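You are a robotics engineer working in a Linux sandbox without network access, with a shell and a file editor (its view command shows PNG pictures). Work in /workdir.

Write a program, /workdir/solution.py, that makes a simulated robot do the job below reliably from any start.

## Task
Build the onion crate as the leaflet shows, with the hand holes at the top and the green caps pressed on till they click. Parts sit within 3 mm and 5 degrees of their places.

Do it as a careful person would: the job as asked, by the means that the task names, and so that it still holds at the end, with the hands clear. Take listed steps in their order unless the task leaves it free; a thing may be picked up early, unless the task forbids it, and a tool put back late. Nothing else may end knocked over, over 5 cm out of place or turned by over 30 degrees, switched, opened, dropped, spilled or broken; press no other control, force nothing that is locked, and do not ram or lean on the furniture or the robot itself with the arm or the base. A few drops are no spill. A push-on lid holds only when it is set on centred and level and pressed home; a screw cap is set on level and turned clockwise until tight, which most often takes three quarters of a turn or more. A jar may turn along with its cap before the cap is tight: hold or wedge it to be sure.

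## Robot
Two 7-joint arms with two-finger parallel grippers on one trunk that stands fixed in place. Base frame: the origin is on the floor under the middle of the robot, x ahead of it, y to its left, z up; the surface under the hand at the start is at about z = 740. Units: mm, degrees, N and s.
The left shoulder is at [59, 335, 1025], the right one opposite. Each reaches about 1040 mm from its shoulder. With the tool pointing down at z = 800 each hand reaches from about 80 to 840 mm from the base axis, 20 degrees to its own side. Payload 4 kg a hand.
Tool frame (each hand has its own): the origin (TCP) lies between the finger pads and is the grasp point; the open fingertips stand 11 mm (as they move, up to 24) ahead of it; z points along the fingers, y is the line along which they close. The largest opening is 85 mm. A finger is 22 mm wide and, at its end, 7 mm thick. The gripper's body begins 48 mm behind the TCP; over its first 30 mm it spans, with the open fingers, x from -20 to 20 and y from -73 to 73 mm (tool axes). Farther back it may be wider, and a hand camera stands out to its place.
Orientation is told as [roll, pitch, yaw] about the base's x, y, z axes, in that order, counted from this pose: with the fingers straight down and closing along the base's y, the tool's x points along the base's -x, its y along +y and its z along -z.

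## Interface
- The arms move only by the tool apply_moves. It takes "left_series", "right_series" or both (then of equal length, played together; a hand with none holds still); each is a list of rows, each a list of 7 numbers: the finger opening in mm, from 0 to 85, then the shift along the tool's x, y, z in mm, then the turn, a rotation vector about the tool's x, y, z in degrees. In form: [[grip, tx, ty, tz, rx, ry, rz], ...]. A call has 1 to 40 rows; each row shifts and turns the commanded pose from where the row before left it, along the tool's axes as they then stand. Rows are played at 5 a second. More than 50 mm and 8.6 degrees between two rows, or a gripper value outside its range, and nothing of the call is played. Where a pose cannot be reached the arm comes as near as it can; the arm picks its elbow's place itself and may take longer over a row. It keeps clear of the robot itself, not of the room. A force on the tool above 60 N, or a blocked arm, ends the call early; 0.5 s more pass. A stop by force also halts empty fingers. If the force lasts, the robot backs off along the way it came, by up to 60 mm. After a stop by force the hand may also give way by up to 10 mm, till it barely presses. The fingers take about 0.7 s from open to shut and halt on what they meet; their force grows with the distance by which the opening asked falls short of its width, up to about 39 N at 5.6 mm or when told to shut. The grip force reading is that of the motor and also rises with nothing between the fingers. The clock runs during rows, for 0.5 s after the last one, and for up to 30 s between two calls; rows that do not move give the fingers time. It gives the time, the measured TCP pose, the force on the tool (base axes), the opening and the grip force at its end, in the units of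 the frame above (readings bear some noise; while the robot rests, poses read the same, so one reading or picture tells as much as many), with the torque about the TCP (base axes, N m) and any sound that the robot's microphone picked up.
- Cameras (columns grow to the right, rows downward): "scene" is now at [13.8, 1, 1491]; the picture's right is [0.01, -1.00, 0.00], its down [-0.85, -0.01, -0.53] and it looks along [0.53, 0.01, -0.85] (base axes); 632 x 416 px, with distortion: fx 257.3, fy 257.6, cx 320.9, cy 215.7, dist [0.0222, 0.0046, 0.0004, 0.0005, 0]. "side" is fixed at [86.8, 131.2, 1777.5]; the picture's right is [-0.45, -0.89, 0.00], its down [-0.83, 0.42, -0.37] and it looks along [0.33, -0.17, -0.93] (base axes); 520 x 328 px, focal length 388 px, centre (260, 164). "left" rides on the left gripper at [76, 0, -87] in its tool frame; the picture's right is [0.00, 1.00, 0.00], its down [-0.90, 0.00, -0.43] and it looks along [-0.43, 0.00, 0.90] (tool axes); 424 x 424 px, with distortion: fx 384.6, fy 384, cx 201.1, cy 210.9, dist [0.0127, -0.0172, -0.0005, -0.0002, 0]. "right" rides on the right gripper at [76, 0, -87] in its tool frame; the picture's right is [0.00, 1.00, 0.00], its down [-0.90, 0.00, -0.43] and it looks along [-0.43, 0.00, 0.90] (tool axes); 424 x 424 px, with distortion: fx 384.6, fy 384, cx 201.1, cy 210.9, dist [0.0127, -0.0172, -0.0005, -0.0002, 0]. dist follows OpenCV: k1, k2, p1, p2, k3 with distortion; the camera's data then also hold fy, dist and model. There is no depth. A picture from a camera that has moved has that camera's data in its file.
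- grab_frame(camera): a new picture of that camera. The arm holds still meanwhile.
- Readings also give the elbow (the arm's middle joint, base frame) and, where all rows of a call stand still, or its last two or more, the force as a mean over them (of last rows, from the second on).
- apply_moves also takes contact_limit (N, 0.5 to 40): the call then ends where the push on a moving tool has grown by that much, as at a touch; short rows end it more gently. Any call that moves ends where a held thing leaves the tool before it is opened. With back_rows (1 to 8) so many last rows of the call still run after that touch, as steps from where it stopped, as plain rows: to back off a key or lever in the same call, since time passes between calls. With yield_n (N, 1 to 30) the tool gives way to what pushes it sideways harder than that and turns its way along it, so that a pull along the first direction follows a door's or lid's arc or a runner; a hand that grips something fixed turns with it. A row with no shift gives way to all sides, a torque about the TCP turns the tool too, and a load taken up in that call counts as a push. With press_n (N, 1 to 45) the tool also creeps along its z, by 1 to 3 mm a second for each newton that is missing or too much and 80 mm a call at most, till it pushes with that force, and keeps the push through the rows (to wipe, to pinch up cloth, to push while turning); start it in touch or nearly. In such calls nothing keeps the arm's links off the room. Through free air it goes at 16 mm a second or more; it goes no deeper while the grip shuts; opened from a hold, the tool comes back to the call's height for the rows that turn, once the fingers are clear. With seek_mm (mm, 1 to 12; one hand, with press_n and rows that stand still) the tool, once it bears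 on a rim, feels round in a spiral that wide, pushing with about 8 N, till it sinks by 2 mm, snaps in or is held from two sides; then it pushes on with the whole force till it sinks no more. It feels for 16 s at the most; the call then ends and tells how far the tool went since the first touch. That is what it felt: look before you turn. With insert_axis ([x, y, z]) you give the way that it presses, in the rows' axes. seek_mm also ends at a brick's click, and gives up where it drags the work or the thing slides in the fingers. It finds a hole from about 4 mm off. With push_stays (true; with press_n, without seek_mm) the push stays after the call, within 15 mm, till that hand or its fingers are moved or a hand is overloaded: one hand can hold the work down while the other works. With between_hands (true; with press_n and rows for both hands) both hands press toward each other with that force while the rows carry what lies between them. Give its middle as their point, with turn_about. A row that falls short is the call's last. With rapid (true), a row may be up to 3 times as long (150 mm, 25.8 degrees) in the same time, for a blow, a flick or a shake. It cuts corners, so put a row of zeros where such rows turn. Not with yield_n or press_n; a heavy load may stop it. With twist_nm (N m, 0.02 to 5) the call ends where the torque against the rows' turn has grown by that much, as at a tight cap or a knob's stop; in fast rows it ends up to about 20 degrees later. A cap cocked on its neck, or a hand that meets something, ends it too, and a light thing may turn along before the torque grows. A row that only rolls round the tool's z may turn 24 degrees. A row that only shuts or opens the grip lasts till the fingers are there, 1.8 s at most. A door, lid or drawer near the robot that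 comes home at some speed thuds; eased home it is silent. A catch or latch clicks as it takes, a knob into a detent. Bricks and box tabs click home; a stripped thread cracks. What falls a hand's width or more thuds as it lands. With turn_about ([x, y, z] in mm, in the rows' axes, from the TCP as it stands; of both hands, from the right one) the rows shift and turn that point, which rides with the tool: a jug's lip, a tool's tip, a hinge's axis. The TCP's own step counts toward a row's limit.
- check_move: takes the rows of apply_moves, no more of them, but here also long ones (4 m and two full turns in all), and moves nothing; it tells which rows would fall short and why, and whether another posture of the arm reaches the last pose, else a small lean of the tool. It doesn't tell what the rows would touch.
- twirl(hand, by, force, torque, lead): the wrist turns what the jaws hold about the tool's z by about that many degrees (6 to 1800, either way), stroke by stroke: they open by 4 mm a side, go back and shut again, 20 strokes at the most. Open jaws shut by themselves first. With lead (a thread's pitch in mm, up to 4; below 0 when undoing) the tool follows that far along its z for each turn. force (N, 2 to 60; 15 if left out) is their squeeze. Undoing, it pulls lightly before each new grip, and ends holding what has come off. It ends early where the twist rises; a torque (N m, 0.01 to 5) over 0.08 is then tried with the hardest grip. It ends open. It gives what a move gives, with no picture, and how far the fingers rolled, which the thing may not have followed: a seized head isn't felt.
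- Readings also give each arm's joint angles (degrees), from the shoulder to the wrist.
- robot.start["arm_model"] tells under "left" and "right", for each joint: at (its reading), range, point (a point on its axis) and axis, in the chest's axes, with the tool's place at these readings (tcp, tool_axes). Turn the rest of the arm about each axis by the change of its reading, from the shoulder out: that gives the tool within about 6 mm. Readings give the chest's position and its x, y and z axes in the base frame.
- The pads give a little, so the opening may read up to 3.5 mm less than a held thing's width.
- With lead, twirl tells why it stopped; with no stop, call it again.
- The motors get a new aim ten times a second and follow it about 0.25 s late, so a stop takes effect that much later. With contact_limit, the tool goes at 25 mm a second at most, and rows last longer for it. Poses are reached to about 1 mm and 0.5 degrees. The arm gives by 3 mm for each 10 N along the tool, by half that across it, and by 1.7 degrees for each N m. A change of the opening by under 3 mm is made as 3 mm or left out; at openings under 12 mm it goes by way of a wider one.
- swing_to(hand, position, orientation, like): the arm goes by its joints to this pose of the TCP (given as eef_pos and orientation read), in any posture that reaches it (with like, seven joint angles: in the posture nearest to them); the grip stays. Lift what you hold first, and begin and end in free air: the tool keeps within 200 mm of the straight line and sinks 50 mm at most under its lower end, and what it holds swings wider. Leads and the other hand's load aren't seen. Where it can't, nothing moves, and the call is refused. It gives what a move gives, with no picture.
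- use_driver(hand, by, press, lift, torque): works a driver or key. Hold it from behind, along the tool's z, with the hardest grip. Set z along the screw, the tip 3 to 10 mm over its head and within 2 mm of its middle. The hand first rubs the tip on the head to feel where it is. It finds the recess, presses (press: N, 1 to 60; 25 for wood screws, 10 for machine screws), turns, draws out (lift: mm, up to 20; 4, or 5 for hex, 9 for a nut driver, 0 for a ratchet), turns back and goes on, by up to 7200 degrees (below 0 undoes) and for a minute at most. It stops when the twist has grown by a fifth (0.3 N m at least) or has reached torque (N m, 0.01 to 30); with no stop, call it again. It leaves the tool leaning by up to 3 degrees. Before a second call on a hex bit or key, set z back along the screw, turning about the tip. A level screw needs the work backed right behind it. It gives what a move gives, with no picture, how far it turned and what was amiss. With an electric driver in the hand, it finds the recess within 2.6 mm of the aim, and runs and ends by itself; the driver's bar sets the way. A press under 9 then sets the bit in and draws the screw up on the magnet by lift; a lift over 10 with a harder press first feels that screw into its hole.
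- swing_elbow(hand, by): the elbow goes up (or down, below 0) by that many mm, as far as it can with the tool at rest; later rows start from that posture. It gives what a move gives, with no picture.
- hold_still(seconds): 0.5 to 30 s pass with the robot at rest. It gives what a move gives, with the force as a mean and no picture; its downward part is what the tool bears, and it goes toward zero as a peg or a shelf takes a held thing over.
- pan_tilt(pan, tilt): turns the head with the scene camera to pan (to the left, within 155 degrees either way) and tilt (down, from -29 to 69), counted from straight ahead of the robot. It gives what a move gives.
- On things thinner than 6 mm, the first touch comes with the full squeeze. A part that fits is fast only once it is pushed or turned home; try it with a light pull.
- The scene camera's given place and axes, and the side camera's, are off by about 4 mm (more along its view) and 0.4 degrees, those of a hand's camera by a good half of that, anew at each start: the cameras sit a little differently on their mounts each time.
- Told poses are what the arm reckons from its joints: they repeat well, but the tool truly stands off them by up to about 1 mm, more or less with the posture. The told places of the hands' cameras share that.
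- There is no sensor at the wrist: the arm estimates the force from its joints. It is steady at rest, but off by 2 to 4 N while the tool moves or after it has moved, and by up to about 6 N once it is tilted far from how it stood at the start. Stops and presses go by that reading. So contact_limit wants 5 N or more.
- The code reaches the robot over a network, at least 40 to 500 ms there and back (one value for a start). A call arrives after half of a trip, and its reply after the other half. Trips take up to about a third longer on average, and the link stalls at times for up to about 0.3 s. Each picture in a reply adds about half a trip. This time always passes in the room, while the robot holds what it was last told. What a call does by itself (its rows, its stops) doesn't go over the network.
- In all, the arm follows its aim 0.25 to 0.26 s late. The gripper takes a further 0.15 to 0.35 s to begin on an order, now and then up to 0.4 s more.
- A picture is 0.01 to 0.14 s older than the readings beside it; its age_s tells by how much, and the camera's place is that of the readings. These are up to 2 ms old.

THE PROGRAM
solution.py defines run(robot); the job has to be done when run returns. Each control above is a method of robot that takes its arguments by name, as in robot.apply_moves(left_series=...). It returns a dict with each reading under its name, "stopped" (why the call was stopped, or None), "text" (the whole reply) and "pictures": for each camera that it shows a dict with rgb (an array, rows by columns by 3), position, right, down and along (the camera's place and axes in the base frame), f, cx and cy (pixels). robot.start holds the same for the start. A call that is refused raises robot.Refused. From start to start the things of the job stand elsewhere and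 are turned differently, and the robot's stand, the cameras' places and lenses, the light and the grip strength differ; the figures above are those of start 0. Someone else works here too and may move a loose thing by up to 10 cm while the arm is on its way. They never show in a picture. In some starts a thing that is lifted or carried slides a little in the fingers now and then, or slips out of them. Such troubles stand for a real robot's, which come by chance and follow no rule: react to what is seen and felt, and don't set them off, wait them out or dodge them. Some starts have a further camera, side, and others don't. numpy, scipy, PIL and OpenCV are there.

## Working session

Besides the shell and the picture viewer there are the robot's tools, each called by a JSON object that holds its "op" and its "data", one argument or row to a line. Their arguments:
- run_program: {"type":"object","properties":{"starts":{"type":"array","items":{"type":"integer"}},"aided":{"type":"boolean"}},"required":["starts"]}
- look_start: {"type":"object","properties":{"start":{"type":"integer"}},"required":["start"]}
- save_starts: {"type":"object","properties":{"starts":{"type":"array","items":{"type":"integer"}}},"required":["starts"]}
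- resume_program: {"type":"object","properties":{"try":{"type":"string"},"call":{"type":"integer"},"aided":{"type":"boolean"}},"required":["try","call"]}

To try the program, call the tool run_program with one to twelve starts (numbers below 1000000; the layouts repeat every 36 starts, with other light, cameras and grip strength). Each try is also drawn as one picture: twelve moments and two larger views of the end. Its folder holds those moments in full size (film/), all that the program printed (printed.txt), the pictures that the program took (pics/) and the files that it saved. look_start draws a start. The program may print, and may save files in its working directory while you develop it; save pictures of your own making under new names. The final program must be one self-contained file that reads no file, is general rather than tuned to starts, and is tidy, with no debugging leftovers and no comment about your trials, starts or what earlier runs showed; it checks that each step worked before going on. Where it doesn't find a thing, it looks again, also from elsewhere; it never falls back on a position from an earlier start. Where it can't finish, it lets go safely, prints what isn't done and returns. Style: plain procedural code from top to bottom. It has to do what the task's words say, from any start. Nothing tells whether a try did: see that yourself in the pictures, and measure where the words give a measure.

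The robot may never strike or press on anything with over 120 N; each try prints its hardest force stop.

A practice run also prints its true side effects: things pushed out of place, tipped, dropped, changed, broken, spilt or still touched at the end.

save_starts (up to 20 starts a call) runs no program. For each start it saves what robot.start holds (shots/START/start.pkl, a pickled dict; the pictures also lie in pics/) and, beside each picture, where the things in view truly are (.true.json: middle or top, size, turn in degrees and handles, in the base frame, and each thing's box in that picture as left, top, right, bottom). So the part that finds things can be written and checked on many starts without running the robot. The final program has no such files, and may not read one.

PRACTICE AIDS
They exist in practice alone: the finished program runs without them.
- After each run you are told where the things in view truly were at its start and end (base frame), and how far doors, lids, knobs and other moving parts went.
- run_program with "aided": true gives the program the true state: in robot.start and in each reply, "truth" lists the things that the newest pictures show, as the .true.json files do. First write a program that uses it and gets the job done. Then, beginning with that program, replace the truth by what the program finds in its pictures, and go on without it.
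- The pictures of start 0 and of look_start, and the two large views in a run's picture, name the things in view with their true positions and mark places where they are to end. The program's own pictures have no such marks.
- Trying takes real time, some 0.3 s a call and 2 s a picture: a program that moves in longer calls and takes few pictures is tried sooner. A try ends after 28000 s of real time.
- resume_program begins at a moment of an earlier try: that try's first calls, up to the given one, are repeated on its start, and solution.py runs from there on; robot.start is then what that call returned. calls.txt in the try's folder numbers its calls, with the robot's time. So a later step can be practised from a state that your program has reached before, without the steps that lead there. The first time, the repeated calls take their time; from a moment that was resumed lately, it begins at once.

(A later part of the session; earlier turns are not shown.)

View /workdir/runs/028_start78/film.png

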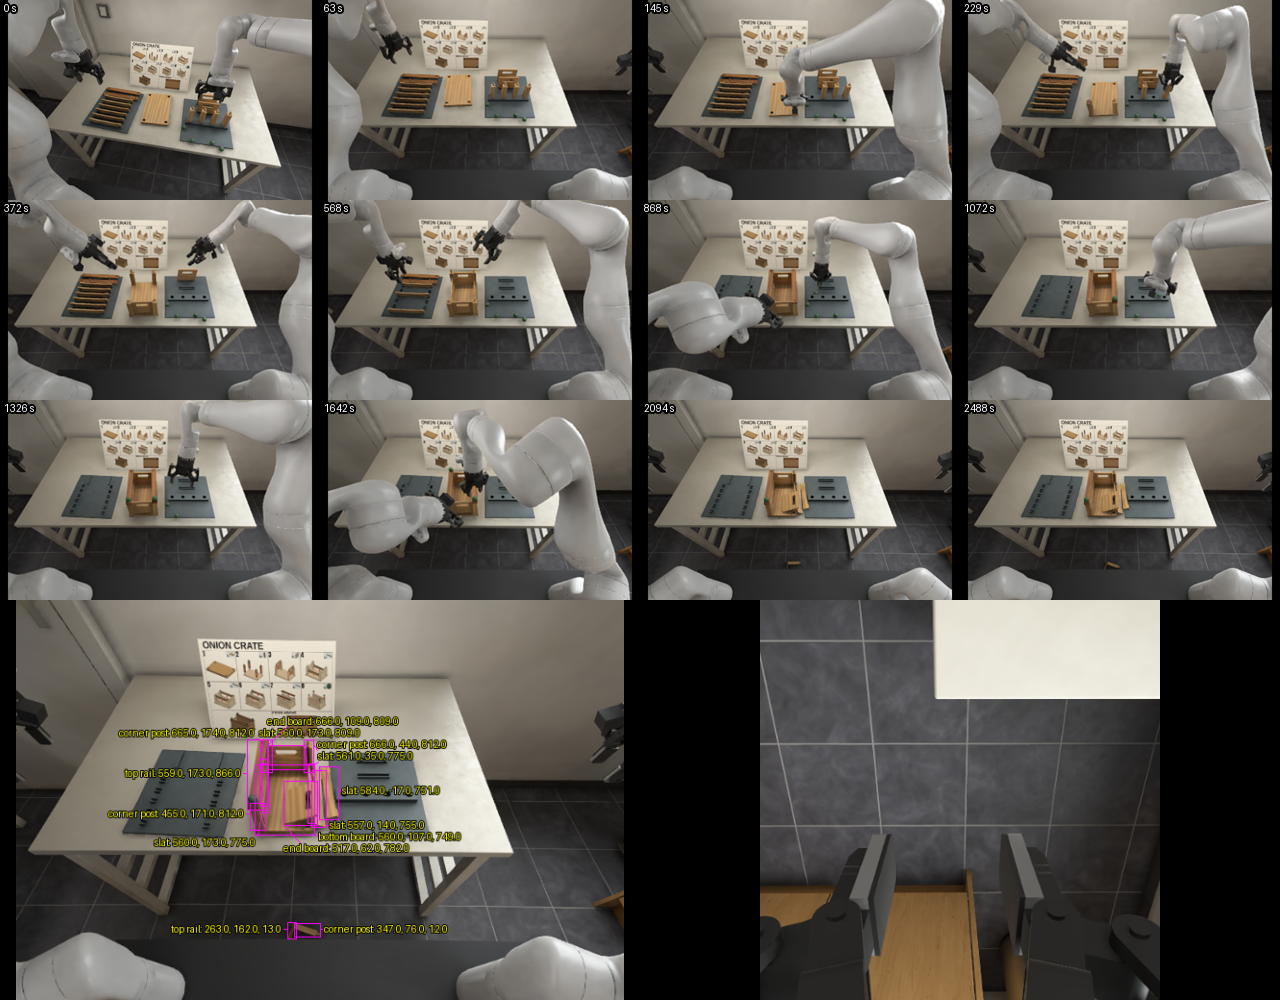

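View /workdir/runs/028_start86/film.png

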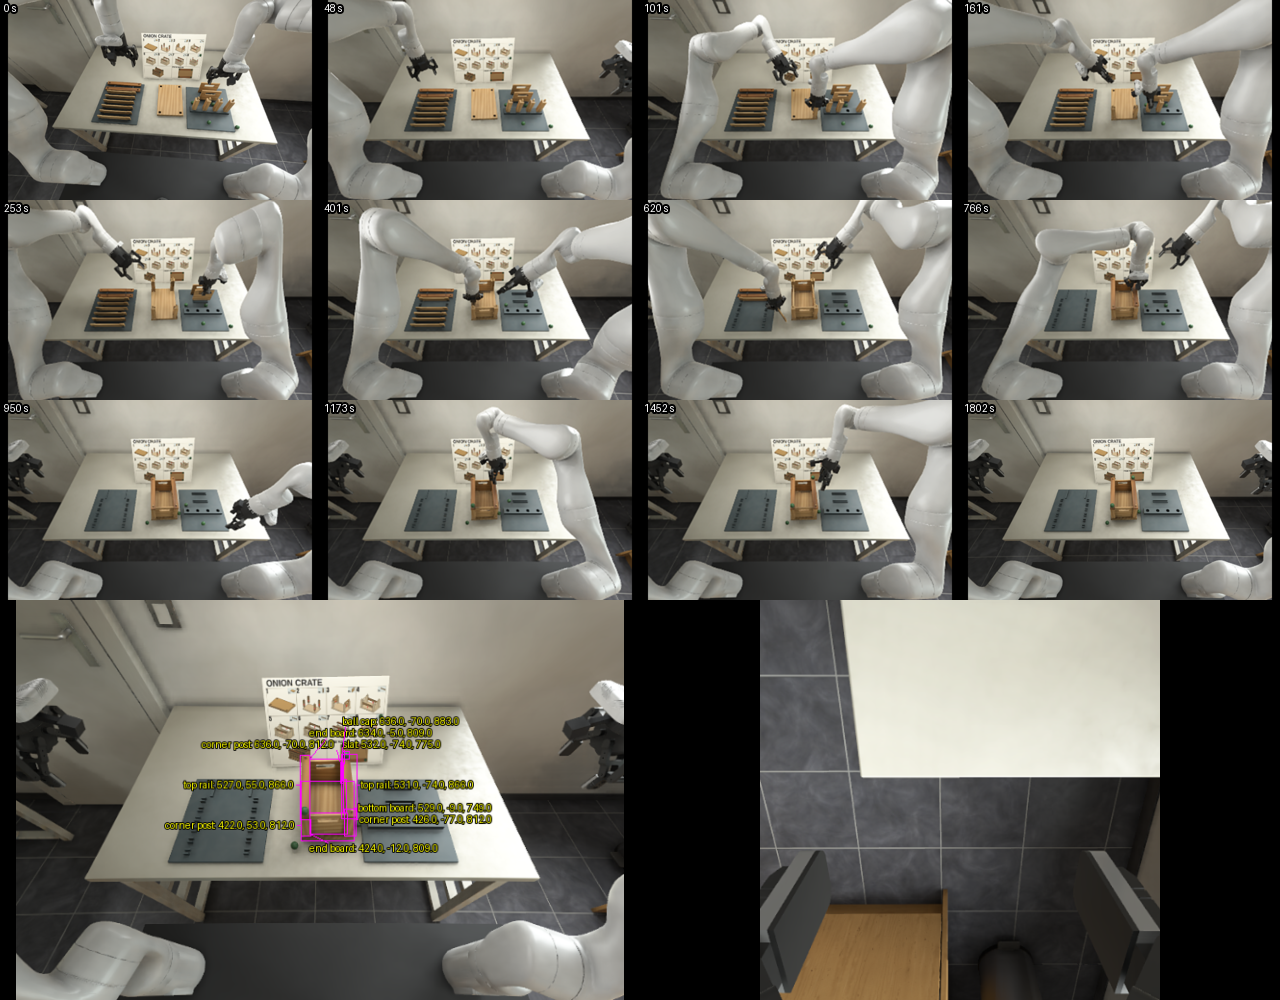

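View /workdir/runs/028_start8/film.png

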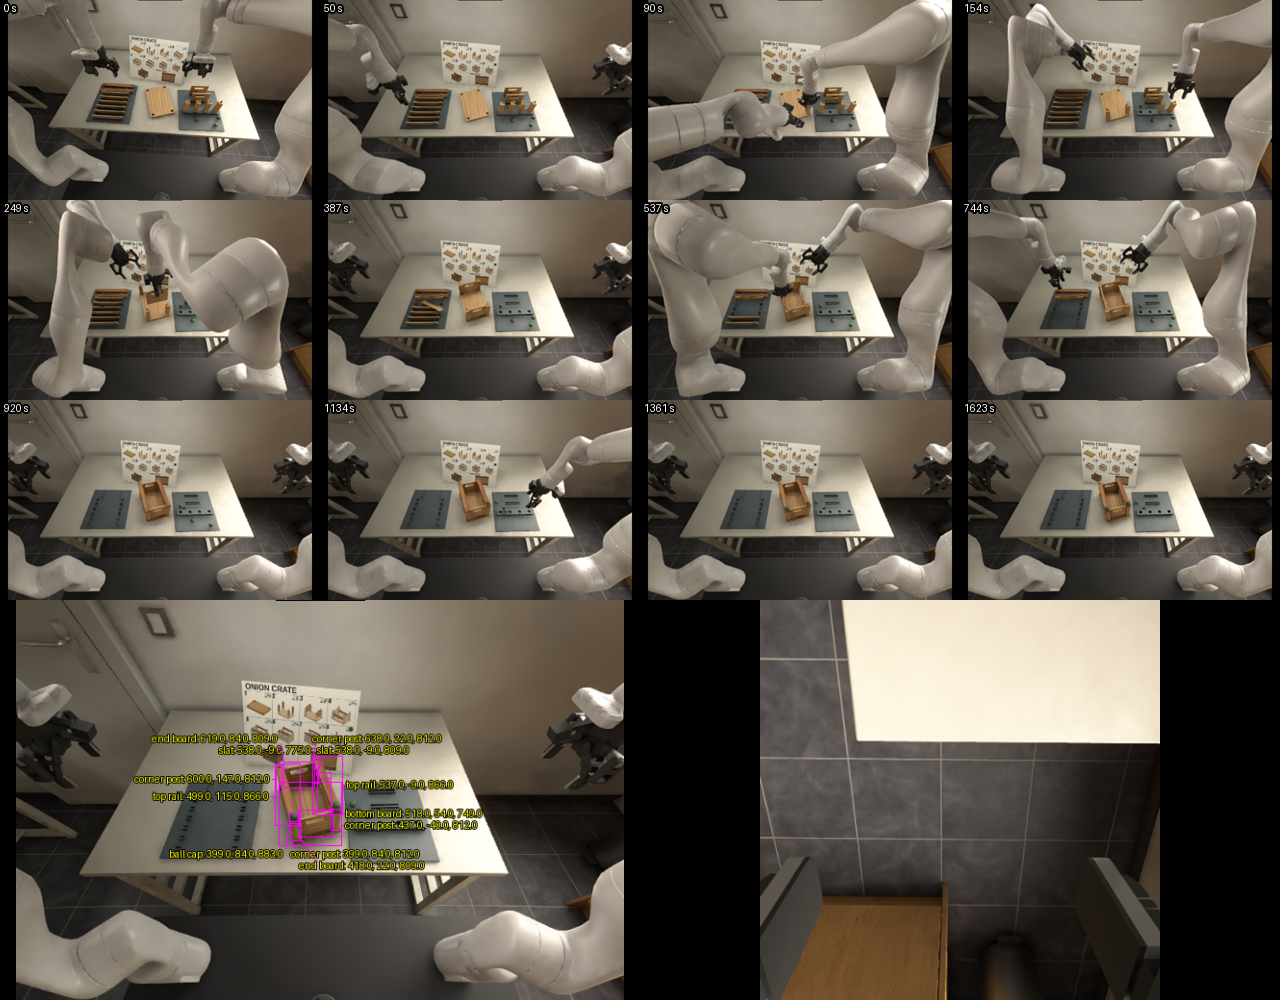

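```bash
cd /workdir; cat src/h_more.py src/z_run.py
```

```text
# ---------------------------------------------------------------- turning a cap the right way up

def cap_goals(tilts):
    """Goals for setting a cap down on the empty post rack, between its holes, at one of these tilts.
    A lying cap is to point to the right, from where the hand can lean best."""
    spots = apply(job["right mat"]["pose"], [(0, y, 17) for y in (-64, 0, 64)])

    def goals(part, grasp):
        spin = level(0, 0, 0, np.degrees(np.arctan2(grasp[0, 1], grasp[1, 1] + 1e-6)))
        turns = [(tilt, frame(turn=(0, sign * tilt, 0)) @ spin @ frame(-SHAPES["cap"]["middle"]))
                 for tilt in tilts for sign in (1, -1)]
        for tilt, turned in turns if tilts[0] or abs(grasp[2, 1]) < 0.2 else ():
            lean = angle_between((turned @ grasp)[:3, 2], -UP)
            heights = apply(turned @ grasp, box_corners(hand_boxes(36)))[:, 2]
            height = max(13, 2 - heights[:8].min(), -14 - heights.min())
            for spot, yaw in itertools.product(spots, range(0, 360, 30)) if lean < 62 and height < 19 else ():
                goal = level(*(spot + UP * height), yaw) @ turned
                misfit = (angle_between(goal[:3, 2] * (1, 1, 0), (0.6, -1, 0)) / 20) ** 2 if tilts[0] else (tilt / 15) ** 2
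                yield misfit + (lean / 30) ** 2 + (height - 13) / 5, goal

    return goals


def turn_cap(cap):
    """Set a cap down upright, or else so that it can be turned upright next time. Returns whether that was tried."""
    for tilts in ((0, 12, 24), (106,), (90, 135, 180)):
        for hand in ("right", "left"):
            for way in ways_to_carry(hand, [cap], cap_goals(tilts)):
                log("turn", hand, way["cost"], way["room"], "leans", yaw_and_lean(way["pick"])[1], yaw_and_lean(way["goal"] @ way["grasp"])[1], "to", way["goal"][:3, 3], way["goal"][:3, 2])  #DEV
                park(OTHER[hand])
                if hover_over(hand, way) and can_carry(hand, way):
                    take(hand, way)
                    travel(hand, shifted(way["goal"] @ way["grasp"], UP * 8))
                    push_down(hand, 10, 6)
                    let_go(hand)
                    cap.update(pose=way["goal"], seen=False)
                    return True
    return False


# ---------------------------------------------------------------- passing a part from hand to hand

def leaving_room(part, grasp):
    """As a goal, the place where a part lies; with a cost for gripping it where the other hand should."""
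    _, x, z = min(GRIPS[part["kind"]][0]["points"])
    return [(3 * max(1 - norm(grasp[[0, 2], 3] - (x, z)) / 45, 0), part["pose"])]


def ways_to_take_over(hand, given, slots):
    """The ways for a hand to grip a part that the other holds as given, and to put it into a slot."""
    SHAPES["hand"] = fixture(*np.vstack([hand_boxes(given["how"][key]) for key in ("width", "gap")]) + (-4, 4) * 3)
    ways = []
    for seat in (seated(seat) for slot in slots for seat in slot["seats"]):
        giver = new_part("hand", seat @ given["grasp"])
        job["things"].append(giver)
        ways += ways_to_carry(hand, [new_part(given["part"]["kind"], seat)], lambda part, grasp: [(0, seat)], 2)
        forget(giver)
    return sorted(ways, key=lambda way: way["cost"])


def meeting_pose(hand, given, taken):
    """The best pose in the air for passing a part on from this hand to the other; or None."""
    taker, choices = OTHER[hand], []
    leans, corners = range(-60, 61, 20), box_corners(hand_boxes(60))
    for x, z, yaw, lean_x, lean_y in itertools.product((350, 450), (240, 300), range(0, 360, 30), leans, leans):
        tool = tool_pose((x, 0, TABLE + z), yaw, (lean_x, lean_y))
        other = tool @ inv(given["grasp"]) @ taken["grasp"]
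        steepness, facing = max(tool[2, 2], other[2, 2]), SIDE[hand] * (other - tool)[1, 2]
        if steepness < -0.45 and facing > 0.8 and apply(tool, given["points"])[:, 2].min() > SAFE_HEIGHT:
            strain = max(posture(hand, tool)["strain"], posture(taker, other)["strain"],
                         posture(taker, other @ frame(-Z * 90))["strain"])
            if strain < 0.7:
                choices.append((3 * strain + steepness - facing, other))
    for _, other in sorted(choices, key=lambda choice: choice[0])[:8]:
        waiting = other @ frame(-Z * 90)
        leeway = [pose @ frame(turn=turn) for pose in (waiting, other) for turn in (5 * X, 5 * Y, -5 * X, -5 * Y)]
        if can_reach(taker, thinned(over_the_top(taker, job[taker]["aim"], waiting, corners)) + leeway):
            return other @ inv(taken["grasp"])
    return None


def hand_over(hand, taken, meeting):
    """Hold a part out in the air, let the other hand grip it, and let go."""
    taker, part, how = OTHER[hand], job[hand]["holds"], taken["how"]
    job[taker].update(grip=how["gap"] + 14, gap=how["gap"], width=how["width"])
    if not travel(hand, meeting @ inv(job[hand]["in hand"]), rest=3):
        raise Setback(f"the {part['kind']} could not be held out")
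    own = look(hand)
    locate_in_fingers(hand, [own])
    job[hand]["in hand"] = inv(own["tool"]) @ part["pose"]
    log("held out", step_of(inv(meeting) @ part["pose"]), part["found"], int(part["shown"]), opening(hand))  #DEV
    waiting = part["pose"] @ taken["grasp"] @ frame(-Z * 90)
    gripped = travel(taker, waiting) and move(taker, [waiting @ frame(Z * 40)], rest=3)
    if gripped:
        view = look(taker)
        before = part["pose"]  #DEV
        found = locate([view], [part], frame(middle_of(part)), (2, 2, 2, 0.5, 0.5, 0.5), (6, 6, 6, 0, 0, 0), 0.8)
        log("take over", step_of(inv(before) @ part["pose"]), found, int(part["shown"]))  #DEV
        keep("over", [view, own])  #DEV
        gripped = found > 0.5 and move(taker, [steer(taker, view["tool"], part["pose"] @ taken["grasp"])], contact_limit=10)
    if not (gripped and set_grip(taker, 0) and is_holding(taker)):
        withdraw(taker)
        raise Setback(f"the {part['kind']} could not be passed on")
    note_grip(taker, part, taken["grasp"], part["home"])
    withdraw(hand)


def withdraw(hand):
    """Open the fingers and draw them back along their length, then go to the side."""
    job[hand]["holds"] = None
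    set_grip(hand, job[hand]["gap"] + 2)
    move(hand, [job[hand]["aim"] @ frame(-Z * 90)], stride=15)
    park(hand)


# ---------------------------------------------------------------- bringing a part into the open

def pinch_across(part):
    """A grip that closes level on the edges of a slat or a rail, however that has rolled."""
    form, turn = SHAPES[part["kind"]], part["pose"][:3, :3]
    across = unit(np.cross(UP, turn[:, 0])) @ turn
    width, height = np.ptp(form["wire"] @ np.c_[across, np.cross(X, across)], axis=0)
    points = either_side(form["middle"][2], *np.linspace(0, form["outline"][:, 0].max() - 10, 5))
    how = grip([across], width, width + 6, points, height / 2 - 1, np.arange(0, height / 2 + 3, 3))
    return {**how, "any width": True}


def free_lanes(part, grasp):
    """As goals, the free places between the slats' pegs and on the post rack, for a part rolled as it is held."""
    form, roll = SHAPES[part["kind"]], np.degrees(np.arctan2(-grasp[2, 1], grasp[1, 1]))
    lanes = [job["left mat"]["pose"] @ level(80, 0, 0), job["right mat"]["pose"] @ level(0, 0, 17, 90)]
    for lane, yaw, flip in itertools.product(lanes, (0, 180), (0, 180)):
        rolled = level(0, 0, 0, yaw) @ frame(turn=(roll + flip, 0, 0)) @ frame(-form["middle"])
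        goal = lane @ shifted(rolled, -UP * apply(rolled, form["outline"])[:, 2].min())
        if (goal @ grasp)[2, 2] < 0 and not is_inside(
                new_part(part["kind"], goal), [thing for thing in others_than(part) if "mat" not in thing["kind"]], -5):
            yield 0, goal


def lay_in_the_open(part):
    """Pinch a slat or a rail as it lies and lay it down where there is room. Returns whether that was tried."""
    for hand in OTHER if part["kind"] in ("slat", "rail") else ():
        for way in ways_to_carry(hand, [part], free_lanes, 3, [pinch_across(part)]):
            log("PINCH", hand, way["cost"], way["room"], way["how"]["width"], way["grasp"][:3, 3], yaw_and_lean(way["pick"]), way["goal"][:3, 3])  #DEV
            park(OTHER[hand])
            if hover_over(hand, way) and can_carry(hand, way):
                grip_part(hand, way)
                note_grip(hand, part, way["grasp"], way["goal"])
                job[hand]["gap"] = 50
                move_by(hand, UP * 24, stride=8)
                put_back(hand)
                return True
    return False


def shifts_into_the_open(hand, part):
    """The level shifts that a part is free to make; first those after which it can be gripped best."""
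    wire = apply(part["pose"], SHAPES[part["kind"]]["wire"]) + 2 * UP
    others, choices = others_than(part), []
    for yaw in range(0, 360, 30):
        for distance in range(15, 121, 15):
            shift = level(0, 0, 0, yaw)[:3, 0] * distance
            if (wire + shift)[:, 0].min() < front_edge() - 60 or any(distance_to_boxes(
                    apply(inv(thing["pose"]), wire + shift), SHAPES[thing["kind"]]["boxes"] + (1, -1) * 3) == 0 for thing in others):
                break
            if distance % 30 == 0 or distance == 15:
                pose, part["pose"] = part["pose"], shifted(part["pose"], shift)
                ways = ways_to_carry(hand, [part], lambda moved, grasp: [(0, moved["pose"])], 6)
                part["pose"] = pose
                costs = [way["cost"] for way in ways] + [30] * (6 - len(ways))
                choices.append((np.mean(costs) + abs(distance - 90) / 50, shift))
    return [shift for _, shift in sorted(choices, key=lambda choice: choice[0])]


def ways_to_slide(hand, part):
    """Where the shut fingertips may touch down to slide a part into the open, as (pose, lift, shift).
    They stand behind it and push, or else they lie on its top and drag it."""
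    wire, middle = apply(part["pose"], SHAPES[part["kind"]]["wire"]), middle_of(part)
    shifts, touches = shifts_into_the_open(hand, part)[:8], []
    for shift in shifts:
        behind, aside = (middle - wire) @ unit(shift), (middle - wire) @ np.cross(unit(shift), UP)
        reach = behind[np.abs(aside) < 16].max()
        for floor in (2, 10):
            point = np.r_[(middle - (reach + 15) * unit(shift))[:2], wire[:, 2].min() + floor]
            touches.append((point, job["things"], 2, shift + 7 * unit(shift)))
    top = np.ptp(SHAPES[part["kind"]]["wire"], axis=0).min() / 2 * UP
    touches += [(apply(part["pose"], (x, 0, z)) + top, others_than(part), -2.5, shift)
                for shift in shifts for _, x, z in sorted(GRIPS[part["kind"]][part["kind"] == "end board"]["points"])]
    for point, things, lift, shift in touches:
        for pose in touching_poses(hand, point, things):
            path = [shifted(pose, shift * t) for t in (0.25, 0.5, 0.75, 1)]
            if all(clearance(step, 0, others_than(part)) > 0 and posture(hand, step)["strain"] < 1 for step in path):
                yield pose, lift, shift
                break


def slide_into_the_open(part):
    """Slide a part that can't be gripped to a better place, each time in another way. Returns whether that was tried."""
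    hand = "left" if middle_of(part)[1] > 0 else "right"
    ways = list(itertools.islice(ways_to_slide(hand, part), 2 * part.get("slides", 0) + 1))
    if not ways:
        return False
    pose, lift, shift = ways[-1]
    log("SLIDE", hand, part["kind"], shift, lift, pose[:3, 3] - middle_of(part), yaw_and_lean(pose))  #DEV
    part["slides"] = part.get("slides", 0) + 1
    park(OTHER[hand])
    if touch(hand, pose):
        move_by(hand, lift * UP, rest=2)
        log("   pressing", job["now"][hand + "_ft_force"], measured(hand)[:3, 3] - pose[:3, 3])  #DEV
        move_by(hand, shift, stride=5, contact_limit=18)
    let_go(hand)
    lose(part)
    return True


def make_ready(part):
    """Turn, lift or slide a part that can't be put in from how it lies. Returns whether anything was tried."""
    return (turn_cap(part) if part["kind"] == "cap" else lay_in_the_open(part)) or slide_into_the_open(part)


# ---------------------------------------------------------------- keeping the crate within reach

def front_edge():
    """How near the robot there surely is table: as near as both mats come."""
    return max(apply(job[mat]["pose"], SHAPES[mat]["wire"])[:, 0].min() for mat in ("left mat", "right mat"))


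def overreach(board):
    """By how much the crate's seats lie farther out than the hands work well."""
    corners = apply(board, [(x, y, 0) for x, y in CORNERS]) - job["right"]["shoulder"]
    sides = apply(board, [(0, 65, 0), (0, -65, 0)]) - job["left"]["shoulder"]
    return max(norm(corners[:, :2], axis=1).max() - 745, norm(sides[:, :2], axis=1).max() - 650)


def nearer_place():
    """The smallest shift of the board, clear of everything else, that brings it within reach."""
    board = job["board"]["pose"]
    others = [thing for thing in job["things"] if not is_among(thing, crate_parts())]
    wires = [apply(thing["pose"], SHAPES[thing["kind"]]["wire"]) * (1, 1, 0) + UP * (board[2, 3] - 1) for thing in others]

    def room(shift):
        back = inv(shifted(board, shift))
        return np.array([distance_to_boxes(apply(back, wire), SHAPES["board"]["boxes"]) for wire in wires])

    least = np.clip(room(np.zeros(3)) - 1, 0, [28 if thing["kind"] == "cap" else 12 for thing in others])
    shifts = [np.array([x, y, 0.0]) for x in range(-220, 1, 10) for y in range(-100, 101, 10)]
    for shift in sorted(shifts, key=lambda s: 10 * max(overreach(shifted(board, s)), 0) + norm(s)):
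        on_table = apply(shifted(board, shift), SHAPES["board"]["wire"])[:, 0].min() > front_edge()
        if on_table and all((room(shift * t) > least).all() for t in (1, 0.75, 0.5, 0.25)):
            return shift
    return np.zeros(3)


def draw_crate_nearer():
    """Slide the crate nearer by a post or an end board that already stands in it."""
    shift = nearer_place()
    log("draw", overreach(job["board"]["pose"]), shift, overreach(shifted(job["board"]["pose"], shift)))  #DEV
    handles = [part for part in crate_parts() if part["kind"] in ("post", "end board")]
    for way in ways_to_carry("right", handles if norm(shift) > 15 else [],
                             lambda part, grasp: [(0, shifted(part["pose"], shift))], 3):
        park("left")
        if hover_over("right", way) and can_reach("right", [way["pick"], shifted(way["pick"], shift)]):
            pose = way["part"]["pose"]
            grip_part("right", way)
            way["part"]["pose"], before = pose, measured("right")
            move_by("right", shift - UP, stride=6)
            log("drawn", job["now"]["right_ft_force"], job["now"]["right_ft_torque"])  #DEV
            for part in crate_parts():
                part["pose"] = shifted(part["pose"], (measured("right") - before)[:3, 3] * (1, 1, 0))
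            let_go("right")
            park("right")
            find_crate("left")
            return


def find_crate(hand):
    """Place the crate exactly from above; if it isn't there, search for it from farther up."""
    job[hand]["grip"] = 85
    for distance, span, turn, enough in ((360, 24, 5, 0.62), (480, 130, 45, 0.55), (360, 24, 5, 0.52),
                                         (520, 200, 90, 0.5), (360, 24, 5, 0.45)):
        go_to_view(hand, middle_of(job["board"]), distance, lambda sight: (1 + sight[2]) * 6)
        view = look(hand)
        crate = crate_body(200, 90)
        search([view], crate, (span, span, 0, 0, 0, turn), 5.0)
        search([view], crate, (8, 8, 0, 0, 0, 2), 2.0)
        fit([view], [crate], reaches=(4, 3, 2.5, 2.5))
        log("board", crate["step"], share_found(crate_parts()), job["board"]["shown"], step_of(job["board"]["pose"]))  #DEV
        keep("board", [view])  #DEV
        if share_found(crate_parts()) < enough:
            move_body(crate, np.zeros(6))
        elif span < 50:
            return
    raise Setback("the crate was not found")


# ---------------------------------------------------------------- the job

def leaflet_steps():
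    """The leaflet's steps in order. Each has slots: a kind of part, the poses on the board in which
    it sits right, and how far above them it enters."""
    def slot(kind, x, y, z, yaws, entry):
        return {"kind": kind, "seats": [level(x, y, z, yaw) for yaw in yaws], "entry": entry}

    steps = [[slot("post", x, y, 0, [180 + 90 * k], TENON) for k, (x, y) in enumerate(CORNERS)],
             [slot("end board", x, 0, 0, (90, 270), POST_HEIGHT) for x in (105, -105)]]
    steps += [[slot("slat", 0, y, z, (0, 180), POST_HEIGHT - z) for y in (65, -65)] for z in (0, 34, 68)]
    steps.append([slot("rail", 0, y, POST_HEIGHT, (0, 180), PIN_HEIGHT) for y in (65, -65)])
    steps.append([slot("cap", x, y, POST_HEIGHT + 10, range(0, 360, 30), PIN_HEIGHT - 10) for x, y in CORNERS])
    return steps


def upright_caps():
    """A cap that stands ready, in a list: it is searched for, and turned over, if need be."""
    for attempt in range(12):
        if not loose("cap"):
            search_for_caps()
        cap = min(loose("cap"), key=lambda cap: (not cap.get("seen"), middle_of(cap)[1]), default=None)
        if cap is None:
            break
        if not cap.get("seen"):
            inspect_cap(cap)
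        elif cap["pose"][2, 2] > 0.9:
            return [cap]
        elif not make_ready(cap):
            break
    return []


def already_filled(parts, slots):
    """The slot in which one of these parts has come to sit right by itself; or None."""
    for part, slot in itertools.product(parts, slots):
        for seat in slot["seats"]:
            aside, above = offsets(part, seated(seat))
            if aside < 3.5 and above < 2.2:
                part.update(placed=True, pose=seated(seat))
                return slot
    return None


def carry_directly(parts, slots):
    """Take one of these parts and put it into a slot, the nearest if that can be done. Returns the slot."""
    usual = USUAL_HAND[slots[0]["kind"]]
    for hand in (usual, OTHER[usual]):
        for slot in sorted(slots, key=lambda slot: norm(seated(slot["seats"][0])[:3, 3] - job[hand]["shoulder"])):
            for way in ways_to_carry(hand, parts, lambda part, grasp: [(0, seated(seat)) for seat in slot["seats"]]):
                log("WAY", hand, slot["kind"], way["cost"], "room", way["room"], "grasp", way["grasp"][:3, 3], yaw_and_lean(way["grasp"])[1], "rolls", int(posture(hand, way["pick"])["roll"]), int(posture(hand, way["goal"] @ way["grasp"])["roll"]))  #DEV
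                put = way["goal"] @ way["grasp"]
                path = [put] + over_the_top(hand, way["pick"], put, way["points"], way["part"])[::-2]
                if hover_over(hand, way) and watch(OTHER[hand], slot, path) and can_carry(hand, way):
                    seat = inv(job["board"]["pose"]) @ way["goal"]
                    take(hand, way)
                    return put_in(hand, slots, slot, seat)
    return None


def carry_by_both_hands(parts, slots):
    """Pick a fallen part up as it lies and pass it to the other hand, which puts it in. Returns the slot."""
    usual = USUAL_HAND[slots[0]["kind"]]
    for hand in (OTHER[usual], usual):
        for given in ways_to_carry(hand, parts, leaving_room, 12):
            for taken in ways_to_take_over(OTHER[hand], given, slots)[:3]:
                park(OTHER[hand])
                meeting = meeting_pose(hand, given, taken)
                if meeting is not None:
                    log("PASS", hand, given["cost"], given["room"], given["grasp"][:3, 3], given["how"]["width"], "taker", taken["cost"], taken["room"], taken["grasp"][:3, 3], yaw_and_lean(taken["grasp"])[1])  #DEV
                    if hover_over(hand, given) and can_carry(hand, dict(given, goal=meeting)):
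                        take(hand, given)
                        hand_over(hand, taken, meeting)
                        return put_in(OTHER[hand], slots)
    return None


def is_at_the_crate(part):
    wire = apply(inv(job["board"]["pose"]) @ part["pose"], SHAPES[part["kind"]]["wire"])
    return distance_to_boxes(wire * (1, 1, 0), SHAPES["board"]["boxes"]) < 15


def carry(parts, slots):
    return carry_directly(parts, slots) or carry_by_both_hands([part for part in parts if part["kind"] in WOODEN], slots)


def move_first(parts):
    """Bring one of these parts into a better place, if there is a way, and then start afresh."""
    for part in parts:
        if make_ready(part):
            raise Setback(f"the {part['kind']} had to be moved first")


def add_part(slots):
    """Fill one of these slots, with a part that has gone astray if there is one. Returns the slot."""
    kind = slots[0]["kind"]
    if len(crate_parts()) > 1 and overreach(job["board"]["pose"]) > 25:
        draw_crate_nearer()
    parts = upright_caps() if kind == "cap" else loose(kind)
    if not parts:
        raise Setback(f"no {kind} was found")
    strays = [part for part in parts if part.get("stray")]
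    filled = already_filled(strays, slots)
    if filled is None:
        move_first(part for part in strays if part["losses"] % 3 == 0)
        filled = carry(strays, slots)
    if filled is None:
        move_first(filter(is_at_the_crate, strays))
        filled = carry([part for part in parts if not part.get("stray")], slots)
    if filled is None:
        move_first(parts if kind == "cap" else strays)
        for part in parts:
            lose(part)
        raise Setback(f"no {kind} could be taken as it lay")
    return filled


def empty_hands():
    for hand in OTHER:
        if job[hand]["holds"] is not None:
            park(OTHER[hand])
            put_back(hand)
    for hand in OTHER:
        park(hand)
    return True


def fill_a_slot(slots, afresh):
    """One attempt at a step. After a setback the hands are emptied and everything is found anew."""
    if afresh:
        empty_hands()
        find_crate("left")
        find_lost(slots)
    return add_part(slots)


def get_ready(pan, tilt):
    """Clear the view, and find everything on the table."""
    for hand in OTHER:
        if not swing_home(hand):
            park(hand)
    survey(pan, tilt)
    calibrate("right")
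    calibrate("left")
    find_crate("left")
    return True


def parts_amiss():
    """The kinds of the parts that were put in, but that pictures from all round don't show in their seats."""
    views = views_round(middle_of(job["board"]) + 70 * UP, 400, 35)
    if not views:
        raise Setback("the crate could not be looked over")
    parts = [part for part in crate_parts() if part["kind"] in WOODEN]
    fit(views, [crate_body()])
    fit(views, [body([part], frame(middle_of(part)), (0.5,) * 6) for part in parts], reaches=(2.5, 2.5))
    log("inspect", [(part["kind"][0], round(float(part["found"]), 2), int(part["shown"])) for part in parts])  #DEV
    keep("inspect", views)  #DEV
    caps = np.array([middle_of(part) for part in crate_parts() if part["kind"] == "cap"])
    green = np.max([lookup(greenness(view), project(view, caps)) for view in views], axis=0)
    return [part["kind"] for part in parts if part["shown"] > 150 and part["found"] < 0.3] + ["cap"] * int((green < 0.5).sum())


def persist(action, attempts):
    """Do something with each set of arguments in turn, till it works. Returns its result, or None."""
    for arguments in attempts:
        try:
            return action(*arguments)
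        except (Setback, job["robot"].Refused, ValueError, IndexError, cv2.error) as setback:
            print("Setback:", setback)
            log("SETBACK", setback, "" if isinstance(setback, Setback) else "TRACE " + __import__("traceback").format_exc())  #DEV
    return None


def run(robot):
    wake_up(robot)
    steps = leaflet_steps()
    ready = persist(get_ready, [(0, 56), (10, 50), (-10, 62)])
    steps = resume(steps)  #DEV
    while ready and steps:
        checkpoint(steps)  #DEV
        filled = persist(fill_a_slot, [(steps[0], attempt > 0) for attempt in range(10)])
        if filled is None:
            break
        steps[0] = [slot for slot in steps[0] if slot is not filled]
        steps = [slots for slots in steps if slots]
    missing = [f"{len(slots)} x {slots[0]['kind']}" for slots in steps] or persist(parts_amiss, [()] * 2)
    persist(empty_hands, [()] * 3)
    print("Not done: " + ", ".join(missing) if missing else "The crate is built.")
```

```bash
cd /workdir; cat src/e_job.py src/f_take.py
```

```text
# ---------------------------------------------------------------- getting to know the table

def resting(part, across=3.0, turn=2.0):
    """A body for a part that stands on something: it can only have shifted and turned level."""
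    return body([part], frame(middle_of(part)), (across, across, 0.02, 0.15, 0.15, turn))


def wake_up(robot):
    """Note where the arms are."""
    start = robot.start
    job.clear()
    job.update(robot=robot, now=start, things=[], lost=[], heard="")
    chest = from_axes(start["chest position"], start["chest axes"])
    for hand in OTHER:
        job[hand] = {"aim": measured(hand), "grip": 85, "holds": None, "correction": np.eye(4),
                     "home": HOME_JOINTS[hand], "shoulder": apply(chest, start["arm_model"][hand]["point"][1])}


def survey(pan, tilt):
    """Find the board, the two mats with their parts, the leaflet and the caps in a scene picture."""
    job["now"] = job["robot"].pan_tilt(pan=pan, tilt=tilt)
    job.update(things=[], lost=[])
    view = look("scene")
    for kind, z, low, high in (("board", TABLE + 18, (250, -350, -90), (820, 350, 81)),
                               ("left mat", MAT, (150, 0, -27), (620, 620, 27)),
                               ("right mat", MAT, (230, -620, -27), (700, 0, 27))):
        pose, score = find_by_colour(view, kind, z, low, high)
        log(kind, step_of(pose), score)  #DEV
        if score < 0.6:
            raise Setback(f"the {kind} was not found")
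        job[kind] = new_part(kind, pose)
        job[kind]["parts"] = [new_part(name, pose @ place) for name, place in LAID_OUT.get(kind, [])]
        job["things"] += [job[kind]] + job[kind]["parts"]
    x, y = job["board"]["pose"][:2, 3]
    pose, _ = find_by_colour(view, "leaflet", TABLE, (x + 60, y - 250, -27), (x + 350, y + 250, 27))
    job["leaflet"] = new_part("leaflet", pose @ LEAFLET_LEAN)
    job["things"].append(job["leaflet"])
    note_caps(view)


def loose(kind):
    return [thing for thing in job["things"] if thing["kind"] == kind and not thing.get("placed")]


def crate_parts():
    return [job["board"]] + [thing for thing in job["things"] if thing.get("placed")]


def forget(part):
    job["things"][:] = others_than(part)


def others_than(part):
    return [thing for thing in job["things"] if thing is not part]


def lose(part):
    """A loose part is no longer where it was thought to be."""
    if part["kind"] == "cap":
        part["seen"] = False
    elif not part.get("placed") and not is_among(part, job["lost"]):
        forget(part)
        job["lost"].append(part)
        part["losses"] = part.get("losses", 0) + 1


def note_caps(view):
    """Add the caps that a picture shows and that aren't known yet."""
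    for spot in green_spots(view):
        known = [middle_of(cap) for cap in job["things"] if cap["kind"] == "cap"]
        if all(norm(np.cross(middle - spot, unit(spot - view["pose"][:3, 3]))) > 20 for middle in known):
            job["things"].append(new_part("cap", cap_pose(spot, UP)))


def calibrate(hand):
    """Look at the hand's own mat from several sides, to place its parts and the camera on its mount."""
    park(OTHER[hand])
    mat = job[hand + " mat"]
    target = np.mean([middle_of(part) for part in mat["parts"]], axis=0)
    together = body([mat] + mat["parts"], frame(target), (15, 15, 0, 0, 0, 3))
    mount = body([], None, (2.5, 2.5, 3.5, 0.3, 0.3, 0.3))
    for roll, aside in ((120, 0), (85, 50), (20, -60), (-50, 60), (-125, -50)):
        poses = [aimed_at(target, 310, yaw, (0, 0)) @ frame((0, aside, 0)) for yaw in range(0, 360, 5)]
        pose = min(poses, key=lambda p: abs(posture(hand, p)["roll"] + SIDE[hand] * roll))
        if posture(hand, pose)["strain"] > 1 or not travel(hand, raised(pose, underside(hand)), rest=3):
            continue
        view = look(hand)
        mount["members"].append(view), mount["start"].append(view["told"])
        move_body(mount, mount["step"])
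        if len(mount["members"]) == 1:
            search([view], together, (22, 22, 0, 0, 0, 3), 5.0)
            search([view], together, (4, 4, 0, 0, 0, 1), 2.0)
        fit(mount["members"], [together, mount], reaches=(7, 5, 3.5, 2.5))
        log(hand, roll, job["now"][hand + "_joint angles"], mount["step"], together["step"], np.array([p["found"] for p in mat["parts"]]))  #DEV
    if len(mount["members"]) < 2 or share_found(mat["parts"]) < 0.6:
        raise Setback(f"the parts on the {hand} mat were not found")
    fit(mount["members"], [mount] + [resting(part, 1.0, 1.0) for part in mat["parts"]], reaches=(3.5, 2.5, 2.5))
    job[hand]["correction"] = frame(mount["step"][:3], mount["step"][3:])
    for part in mat["parts"]:
        part["home"] = part["pose"]
    log(hand, mount["step"], np.array([p["found"] for p in mat["parts"]]))  #DEV
    keep("cal_" + hand, mount["members"])  #DEV


def inspect_cap(cap):
    """Look at a cap from all round, to see where it lies and which way up.
    It counts as seen if it was in the middle of the pictures, and is forgotten if it is gone."""
    views = views_round(middle_of(cap), 300, 42)
    others = [middle_of(thing) for thing in others_than(cap) if thing["kind"] == "cap"]
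    middle = greenest_point(views, middle_of(cap), others)
    keep("cap", views)  #DEV
    if middle is None:
        return forget(cap)
    cap.update(seen=norm(middle - middle_of(cap)) < 45, pose=cap_pose(middle, UP))
    locate(views, [cap], frame(middle), (2, 2, 1.5, 0, 0, 0), (6, 6, 6, 0, 0, 0), 0.85)
    middle = middle_of(cap)
    axis = cap_axis(views, middle)
    if axis[2] < 0.99:
        cap["pose"] = cap_pose(middle, axis)
        fit(views, [body([cap], frame(middle), (1, 1, 1, 5, 5, 5))], reaches=(2.5, 2.5))
        axis = cap["pose"][:3, 2]
        cap["pose"] = cap_pose(middle_of(cap), axis if axis[2] > -0.98 else -UP)
    log("cap", middle_of(cap), "tilt", angle_between(cap["pose"][:3, 2], UP), cap["pose"][:3, 2], cap["found"])  #DEV


# ---------------------------------------------------------------- choosing a grasp

def grip(axes, width, gap, points, depth, lifts):
    """A way to hold a part: the axes along which the fingers may close, the part's width there, the
    opening that goes round it, the points that they may grip as (cost, x, z), how far the fingertips
    go past such a point, and by how much the grip may be shallower where there is no room."""
    return {"axes": axes, "width": width, "gap": gap, "points": points, "depth": depth, "lifts": lifts}


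def either_side(z, *alongs):
    return [((x / 45) ** 2, x, z) for x in sorted({sign * along for along in alongs for sign in (1, -1)})]


POST_POINTS = [(0, 0, 82), (1.5, 0, 55), (2, 0, 25), (3, 0, 96), (3, 0, 7)]
GRIPS = {
    "post": [grip([X, Y], 24, 42, POST_POINTS, 19.5, (0, 6, 12, 18)),
             grip([X, Y], 24, 31, [(cost + 2, x, z) for cost, x, z in POST_POINTS], 4, (0, 5, 8, 11))],
    "end board": [grip([Y], 7, 26, either_side(78, 0, 12, 24, 36, 46), 20, (0, 8, 16, 24)),
                  grip([Z], 66, 73, either_side(33, 0, 8), 2.2, (0, 1, 2)),
                  grip([Z], 16, 23, either_side(94, 0, 8), 2.2, (0, 1, 2)),
                  grip([Y], 7, 22, [(3, 0, 20), (3, 40, 20), (3, -40, 20), (3, 40, 51), (3, -40, 51)], 12, (0, 8, 16))],
    "slat": [grip([Y], 7, 18, either_side(16, 0, 15, 30, 50, 85), 12, (0, 4, 8, 12, 17)),
             grip([Z], 27, 37, either_side(17, 0, 25, 52), 2.2, (0, 1, 2)),
             grip([Z], 34, 40, either_side(17, 89), 2.2, (0, 1, 2))],
    "rail": [grip([Y], 26, 34, either_side(5, 0, 20, 50, 75, 108), 9, (0, 2, 4, 6, 8)),
             grip([Z], 10, 20, either_side(5, 0, 40, 75), 11, (0, 4, 8, 13))],
    "cap": [grip([level(0, 0, 0, a)[:3, 0] for a in range(0, 180, 15)], 24, 36, [(0, 0, 11.5)], 8, (0, 2, 4, 6)),
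            grip([frame(turn=(a, 0, 0))[:3, 1] for a in range(15, 180, 15)], 25, 38, [(2, 0, 11.5)], 8, (0, 2, 4, 6, 8))],
}
USUAL_HAND = {"post": "right", "end board": "right", "slat": "left", "rail": "left", "cap": "right"}


def between_fingers(y):
    """The way up that passes between fingers which close along y."""
    return unit(UP - y * y[2])


def grasps_of(part, grips):
    """Tool poses for gripping a part as it lies, each with a cost for leaning and being off its middle.
    A leaning finger's corner goes no deeper than an upright finger's tip."""
    for how in grips:
        for axis, sign in itertools.product(how["axes"], (1, -1)):
            y = sign * part["pose"][:3, :3] @ axis
            up = between_fingers(y)
            leans = range(-60, 61, 5 if part["kind"] == "cap" and part["pose"][2, 2] < 0.9 else 10)
            for lean, (cost, x, z) in itertools.product(leans if abs(y[2]) < 0.72 else (), how["points"]):
                corner = how["depth"] * np.cos(np.radians(lean)) + 11 * np.sin(np.radians(abs(lean)))
                point = apply(part["pose"], (x, 0, z)) + up * max(corner - max(how["depth"], 10 * (how["depth"] > 5)), 0)
                tool = from_axes(point, [np.cross(up, y), y, -up]) @ frame(turn=(0, lean, 0))
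                yield cost + (lean / 30) ** 2 + 10 * abs(y[2]), how, tool @ frame(Z * (how["depth"] - fingertip(how["width"])))


def reach_strain(hand, pose, points):
    return max(posture(hand, tool)["strain"] for tool in (pose, raised(pose, points)))


def ways_to_carry(hand, parts, goals, count=6, grips=None):
    """The best ways to take one of these parts to a goal, within reach and touching nothing.

    goals(part, grasp) lists where a part may go when it is held so, as (cost, pose).
    """
    choices = []
    for part in parts:
        for cost, how, pick in grasps_of(part, grips or GRIPS[part["kind"]]):
            grasp = inv(part["pose"]) @ pick
            points = np.vstack([box_corners(hand_boxes(how["gap"])), load_points(part["kind"], inv(grasp))])
            strain = reach_strain(hand, pick, points)
            for extra, goal in goals(part, grasp) if strain < 1 else ():
                put = goal @ grasp
                put_strain = reach_strain(hand, put, points) if put[2, 2] < -0.3 else 1
                if put_strain < 1:
                    choices.append({"cost": cost + extra + 2 * (strain ** 2 + put_strain ** 2), "part": part,
                                    "how": how, "pick": pick, "goal": goal, "points": points})
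    ways = []
    for way in sorted(choices, key=lambda way: way["cost"])[:600]:
        if len(ways) >= count and way["cost"] > ways[count - 1]["cost"]:
            break
        if find_room(way):
            ways = sorted(ways + [way], key=lambda way: way["cost"])
    return ways[:count]


def find_room(way):
    """Settle on the deepest grip at which the hand touches nothing, neither taking nor putting."""
    part, how = way["part"], way["how"]
    for lift in how["lifts"]:
        pick = shifted(way["pick"], lift * between_fingers(way["pick"][:3, 1]))
        grasp = inv(part["pose"]) @ pick
        room = min(clearance(pose @ grasp, gap, others_than(part))
                   for pose in (part["pose"], way["goal"]) for gap in (how["gap"], how["width"]))
        if min(room, clearance(pick, how["gap"], [part])) > 1.2:
            way.update(pick=pick, grasp=grasp, cost=way["cost"] + max(0.5 - room / 10, 0) + lift / 30)
            way["room"] = round(float(room), 1), lift  #DEV
            return True
    return False


# ---------------------------------------------------------------- taking a part, and letting it go

def steer(hand, tool, wanted, gain=1.0):
    """The pose to ask for, so that the tool, now truly at one pose, comes to the wanted one."""
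    job[hand]["aim"] = tool
    return stepped(tool, gain * step_of(inv(tool) @ wanted))


def backed_off(tool, distance):
    return shifted(tool, distance * between_fingers(tool[:3, 1]))


def hover_over(hand, way):
    """Open the hand high over a part; the other hand makes way if need be."""
    hover = raised(backed_off(way["pick"], 50), box_corners(hand_boxes(60)))
    if arms_apart(hand, hover, job[OTHER[hand]]["aim"]) < 80:
        park(OTHER[hand])
    job[hand]["grip"] = 60
    return travel(hand, hover)


def can_carry(hand, way):
    put = way["goal"] @ way["grasp"]
    return can_reach(hand, [way["pick"]] + thinned(over_the_top(hand, way["pick"], put, way["points"], way["part"])) + [put])


def confirm_place(hand, part, span):
    """See that a part lies where it is thought to, and place it exactly. Returns the tool's true pose."""
    view = look(hand)
    turn = 0 if part["kind"] == "cap" else 1
    before = part["pose"]  #DEV
    found = locate([view], [part], frame(middle_of(part)), (2, 2, 0.02, 0.1, 0.1, turn),
                   (span, span, 0, 0, 0, 5 * turn), 0.8)
    log("take", part["kind"], step_of(inv(before) @ part["pose"]), "found", found, int(part["shown"]), "lag", step_of(inv(job[hand]["aim"]) @ view["tool"])[:3], truth_near(part["kind"], middle_of(part)))  #DEV
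    keep("take_" + part["kind"], [view])  #DEV
    if found < (0.35 if part["kind"] == "cap" else 0.55):
        lose(part)
        raise Setback(f"the {part['kind']} is not where it was")
    return view["tool"]


def grip_part(hand, way):
    """Look at a part from just above it, then go round it and shut the fingers."""
    part, how = way["part"], way["how"]
    job[hand].update(grip=min(how["gap"] + 14, 85), gap=how["gap"], width=how["width"])
    if not move(hand, [backed_off(way["pick"], 45)], rest=3):
        raise Setback(f"the hand did not get to the {part['kind']}")
    tool = confirm_place(hand, part, 8)
    pick = steer(hand, tool, part["pose"] @ way["grasp"])
    job[hand]["grip"] = how["gap"]
    move(hand, [backed_off(pick, 42)], rest=3)
    arrived = move(hand, [pick], contact_limit=10)
    if not arrived and norm((job[hand]["aim"] - pick)[:3, 3]) < 4:
        arrived = move(hand, [backed_off(job[hand]["aim"], 1)])
    if arrived:
        set_grip(hand, 0)
    if how.get("any width"):
        job[hand]["width"] = max(opening(hand), 7)
    log("gripped", arrived, opening(hand), job["now"][hand + "_ft_force"])  #DEV
    if not arrived or not is_holding(hand):
        let_go(hand)
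        lose(part)
        raise Setback(f"the fingers did not close on the {part['kind']}")


def note_grip(hand, part, grasp, origin):
    job[hand].update({"holds": part, "as gripped": inv(grasp), "in hand": inv(grasp), "origin": origin})


def take(hand, way):
    """Grip a part and lift it out of its place. A cap's seat in the fingers shows best while it still stands."""
    part, grasp = way["part"], way["grasp"]
    grip_part(hand, way)
    if part["kind"] == "cap":
        view = look(hand)
        part["pose"] = shifted(part["pose"], -view["tool"][:3, 1] * apply(inv(view["tool"]), middle_of(part))[1])
        fit([view], [body([part], frame(middle_of(part)), (0.5, 0.5, 0, 0, 0, 0))], reaches=(4, 3, 2.5))
        grasp = inv(part["pose"]) @ view["tool"]
        log("   in fingers", step_of(inv(way["grasp"]) @ grasp), part["found"])  #DEV
        keep("gripped_cap", [view])  #DEV
    note_grip(hand, part, grasp, part["pose"])
    move_by(hand, UP * 24, stride=8)


def push_down(hand, distance, force):
    """Move down till the push has grown by this force, and tell how far the tool truly went."""
    before = measured(hand)
    arrived = move_by(hand, -UP * distance, stride=5 if distance > 35 else 2, rest=1, contact_limit=force)
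    log("  push", distance, force, "-" if arrived else "stopped", measured(hand)[:3, 3] - before[:3, 3], job["now"][hand + "_ft_force"])  #DEV
    return before[2, 3] - measured(hand)[2, 3]


def let_go(hand):
    """Open the fingers a little, and go straight up."""
    job[hand]["holds"] = None
    set_grip(hand, job[hand]["gap"])
    move(hand, [backed_off(job[hand]["aim"], 42)], stride=14)
    job[hand]["grip"] = 60
    rise(hand)


def put_back(hand):
    """Set what is left in the fingers down where it came from; it has to be looked for again."""
    part = job[hand]["holds"]
    part["pose"] = measured(hand) @ job[hand]["in hand"]
    if opening(hand) > 2.5:
        job[hand]["width"] = opening(hand)
        travel(hand, raised(job[hand]["origin"] @ inv(job[hand]["in hand"]), underside(hand)), rest=2)
        part["pose"] = job[hand]["origin"]
        push_down(hand, (job[hand]["aim"] @ job[hand]["in hand"])[2, 3] - part["pose"][2, 3] + 3, 7)
    let_go(hand)
    lose(part)
```

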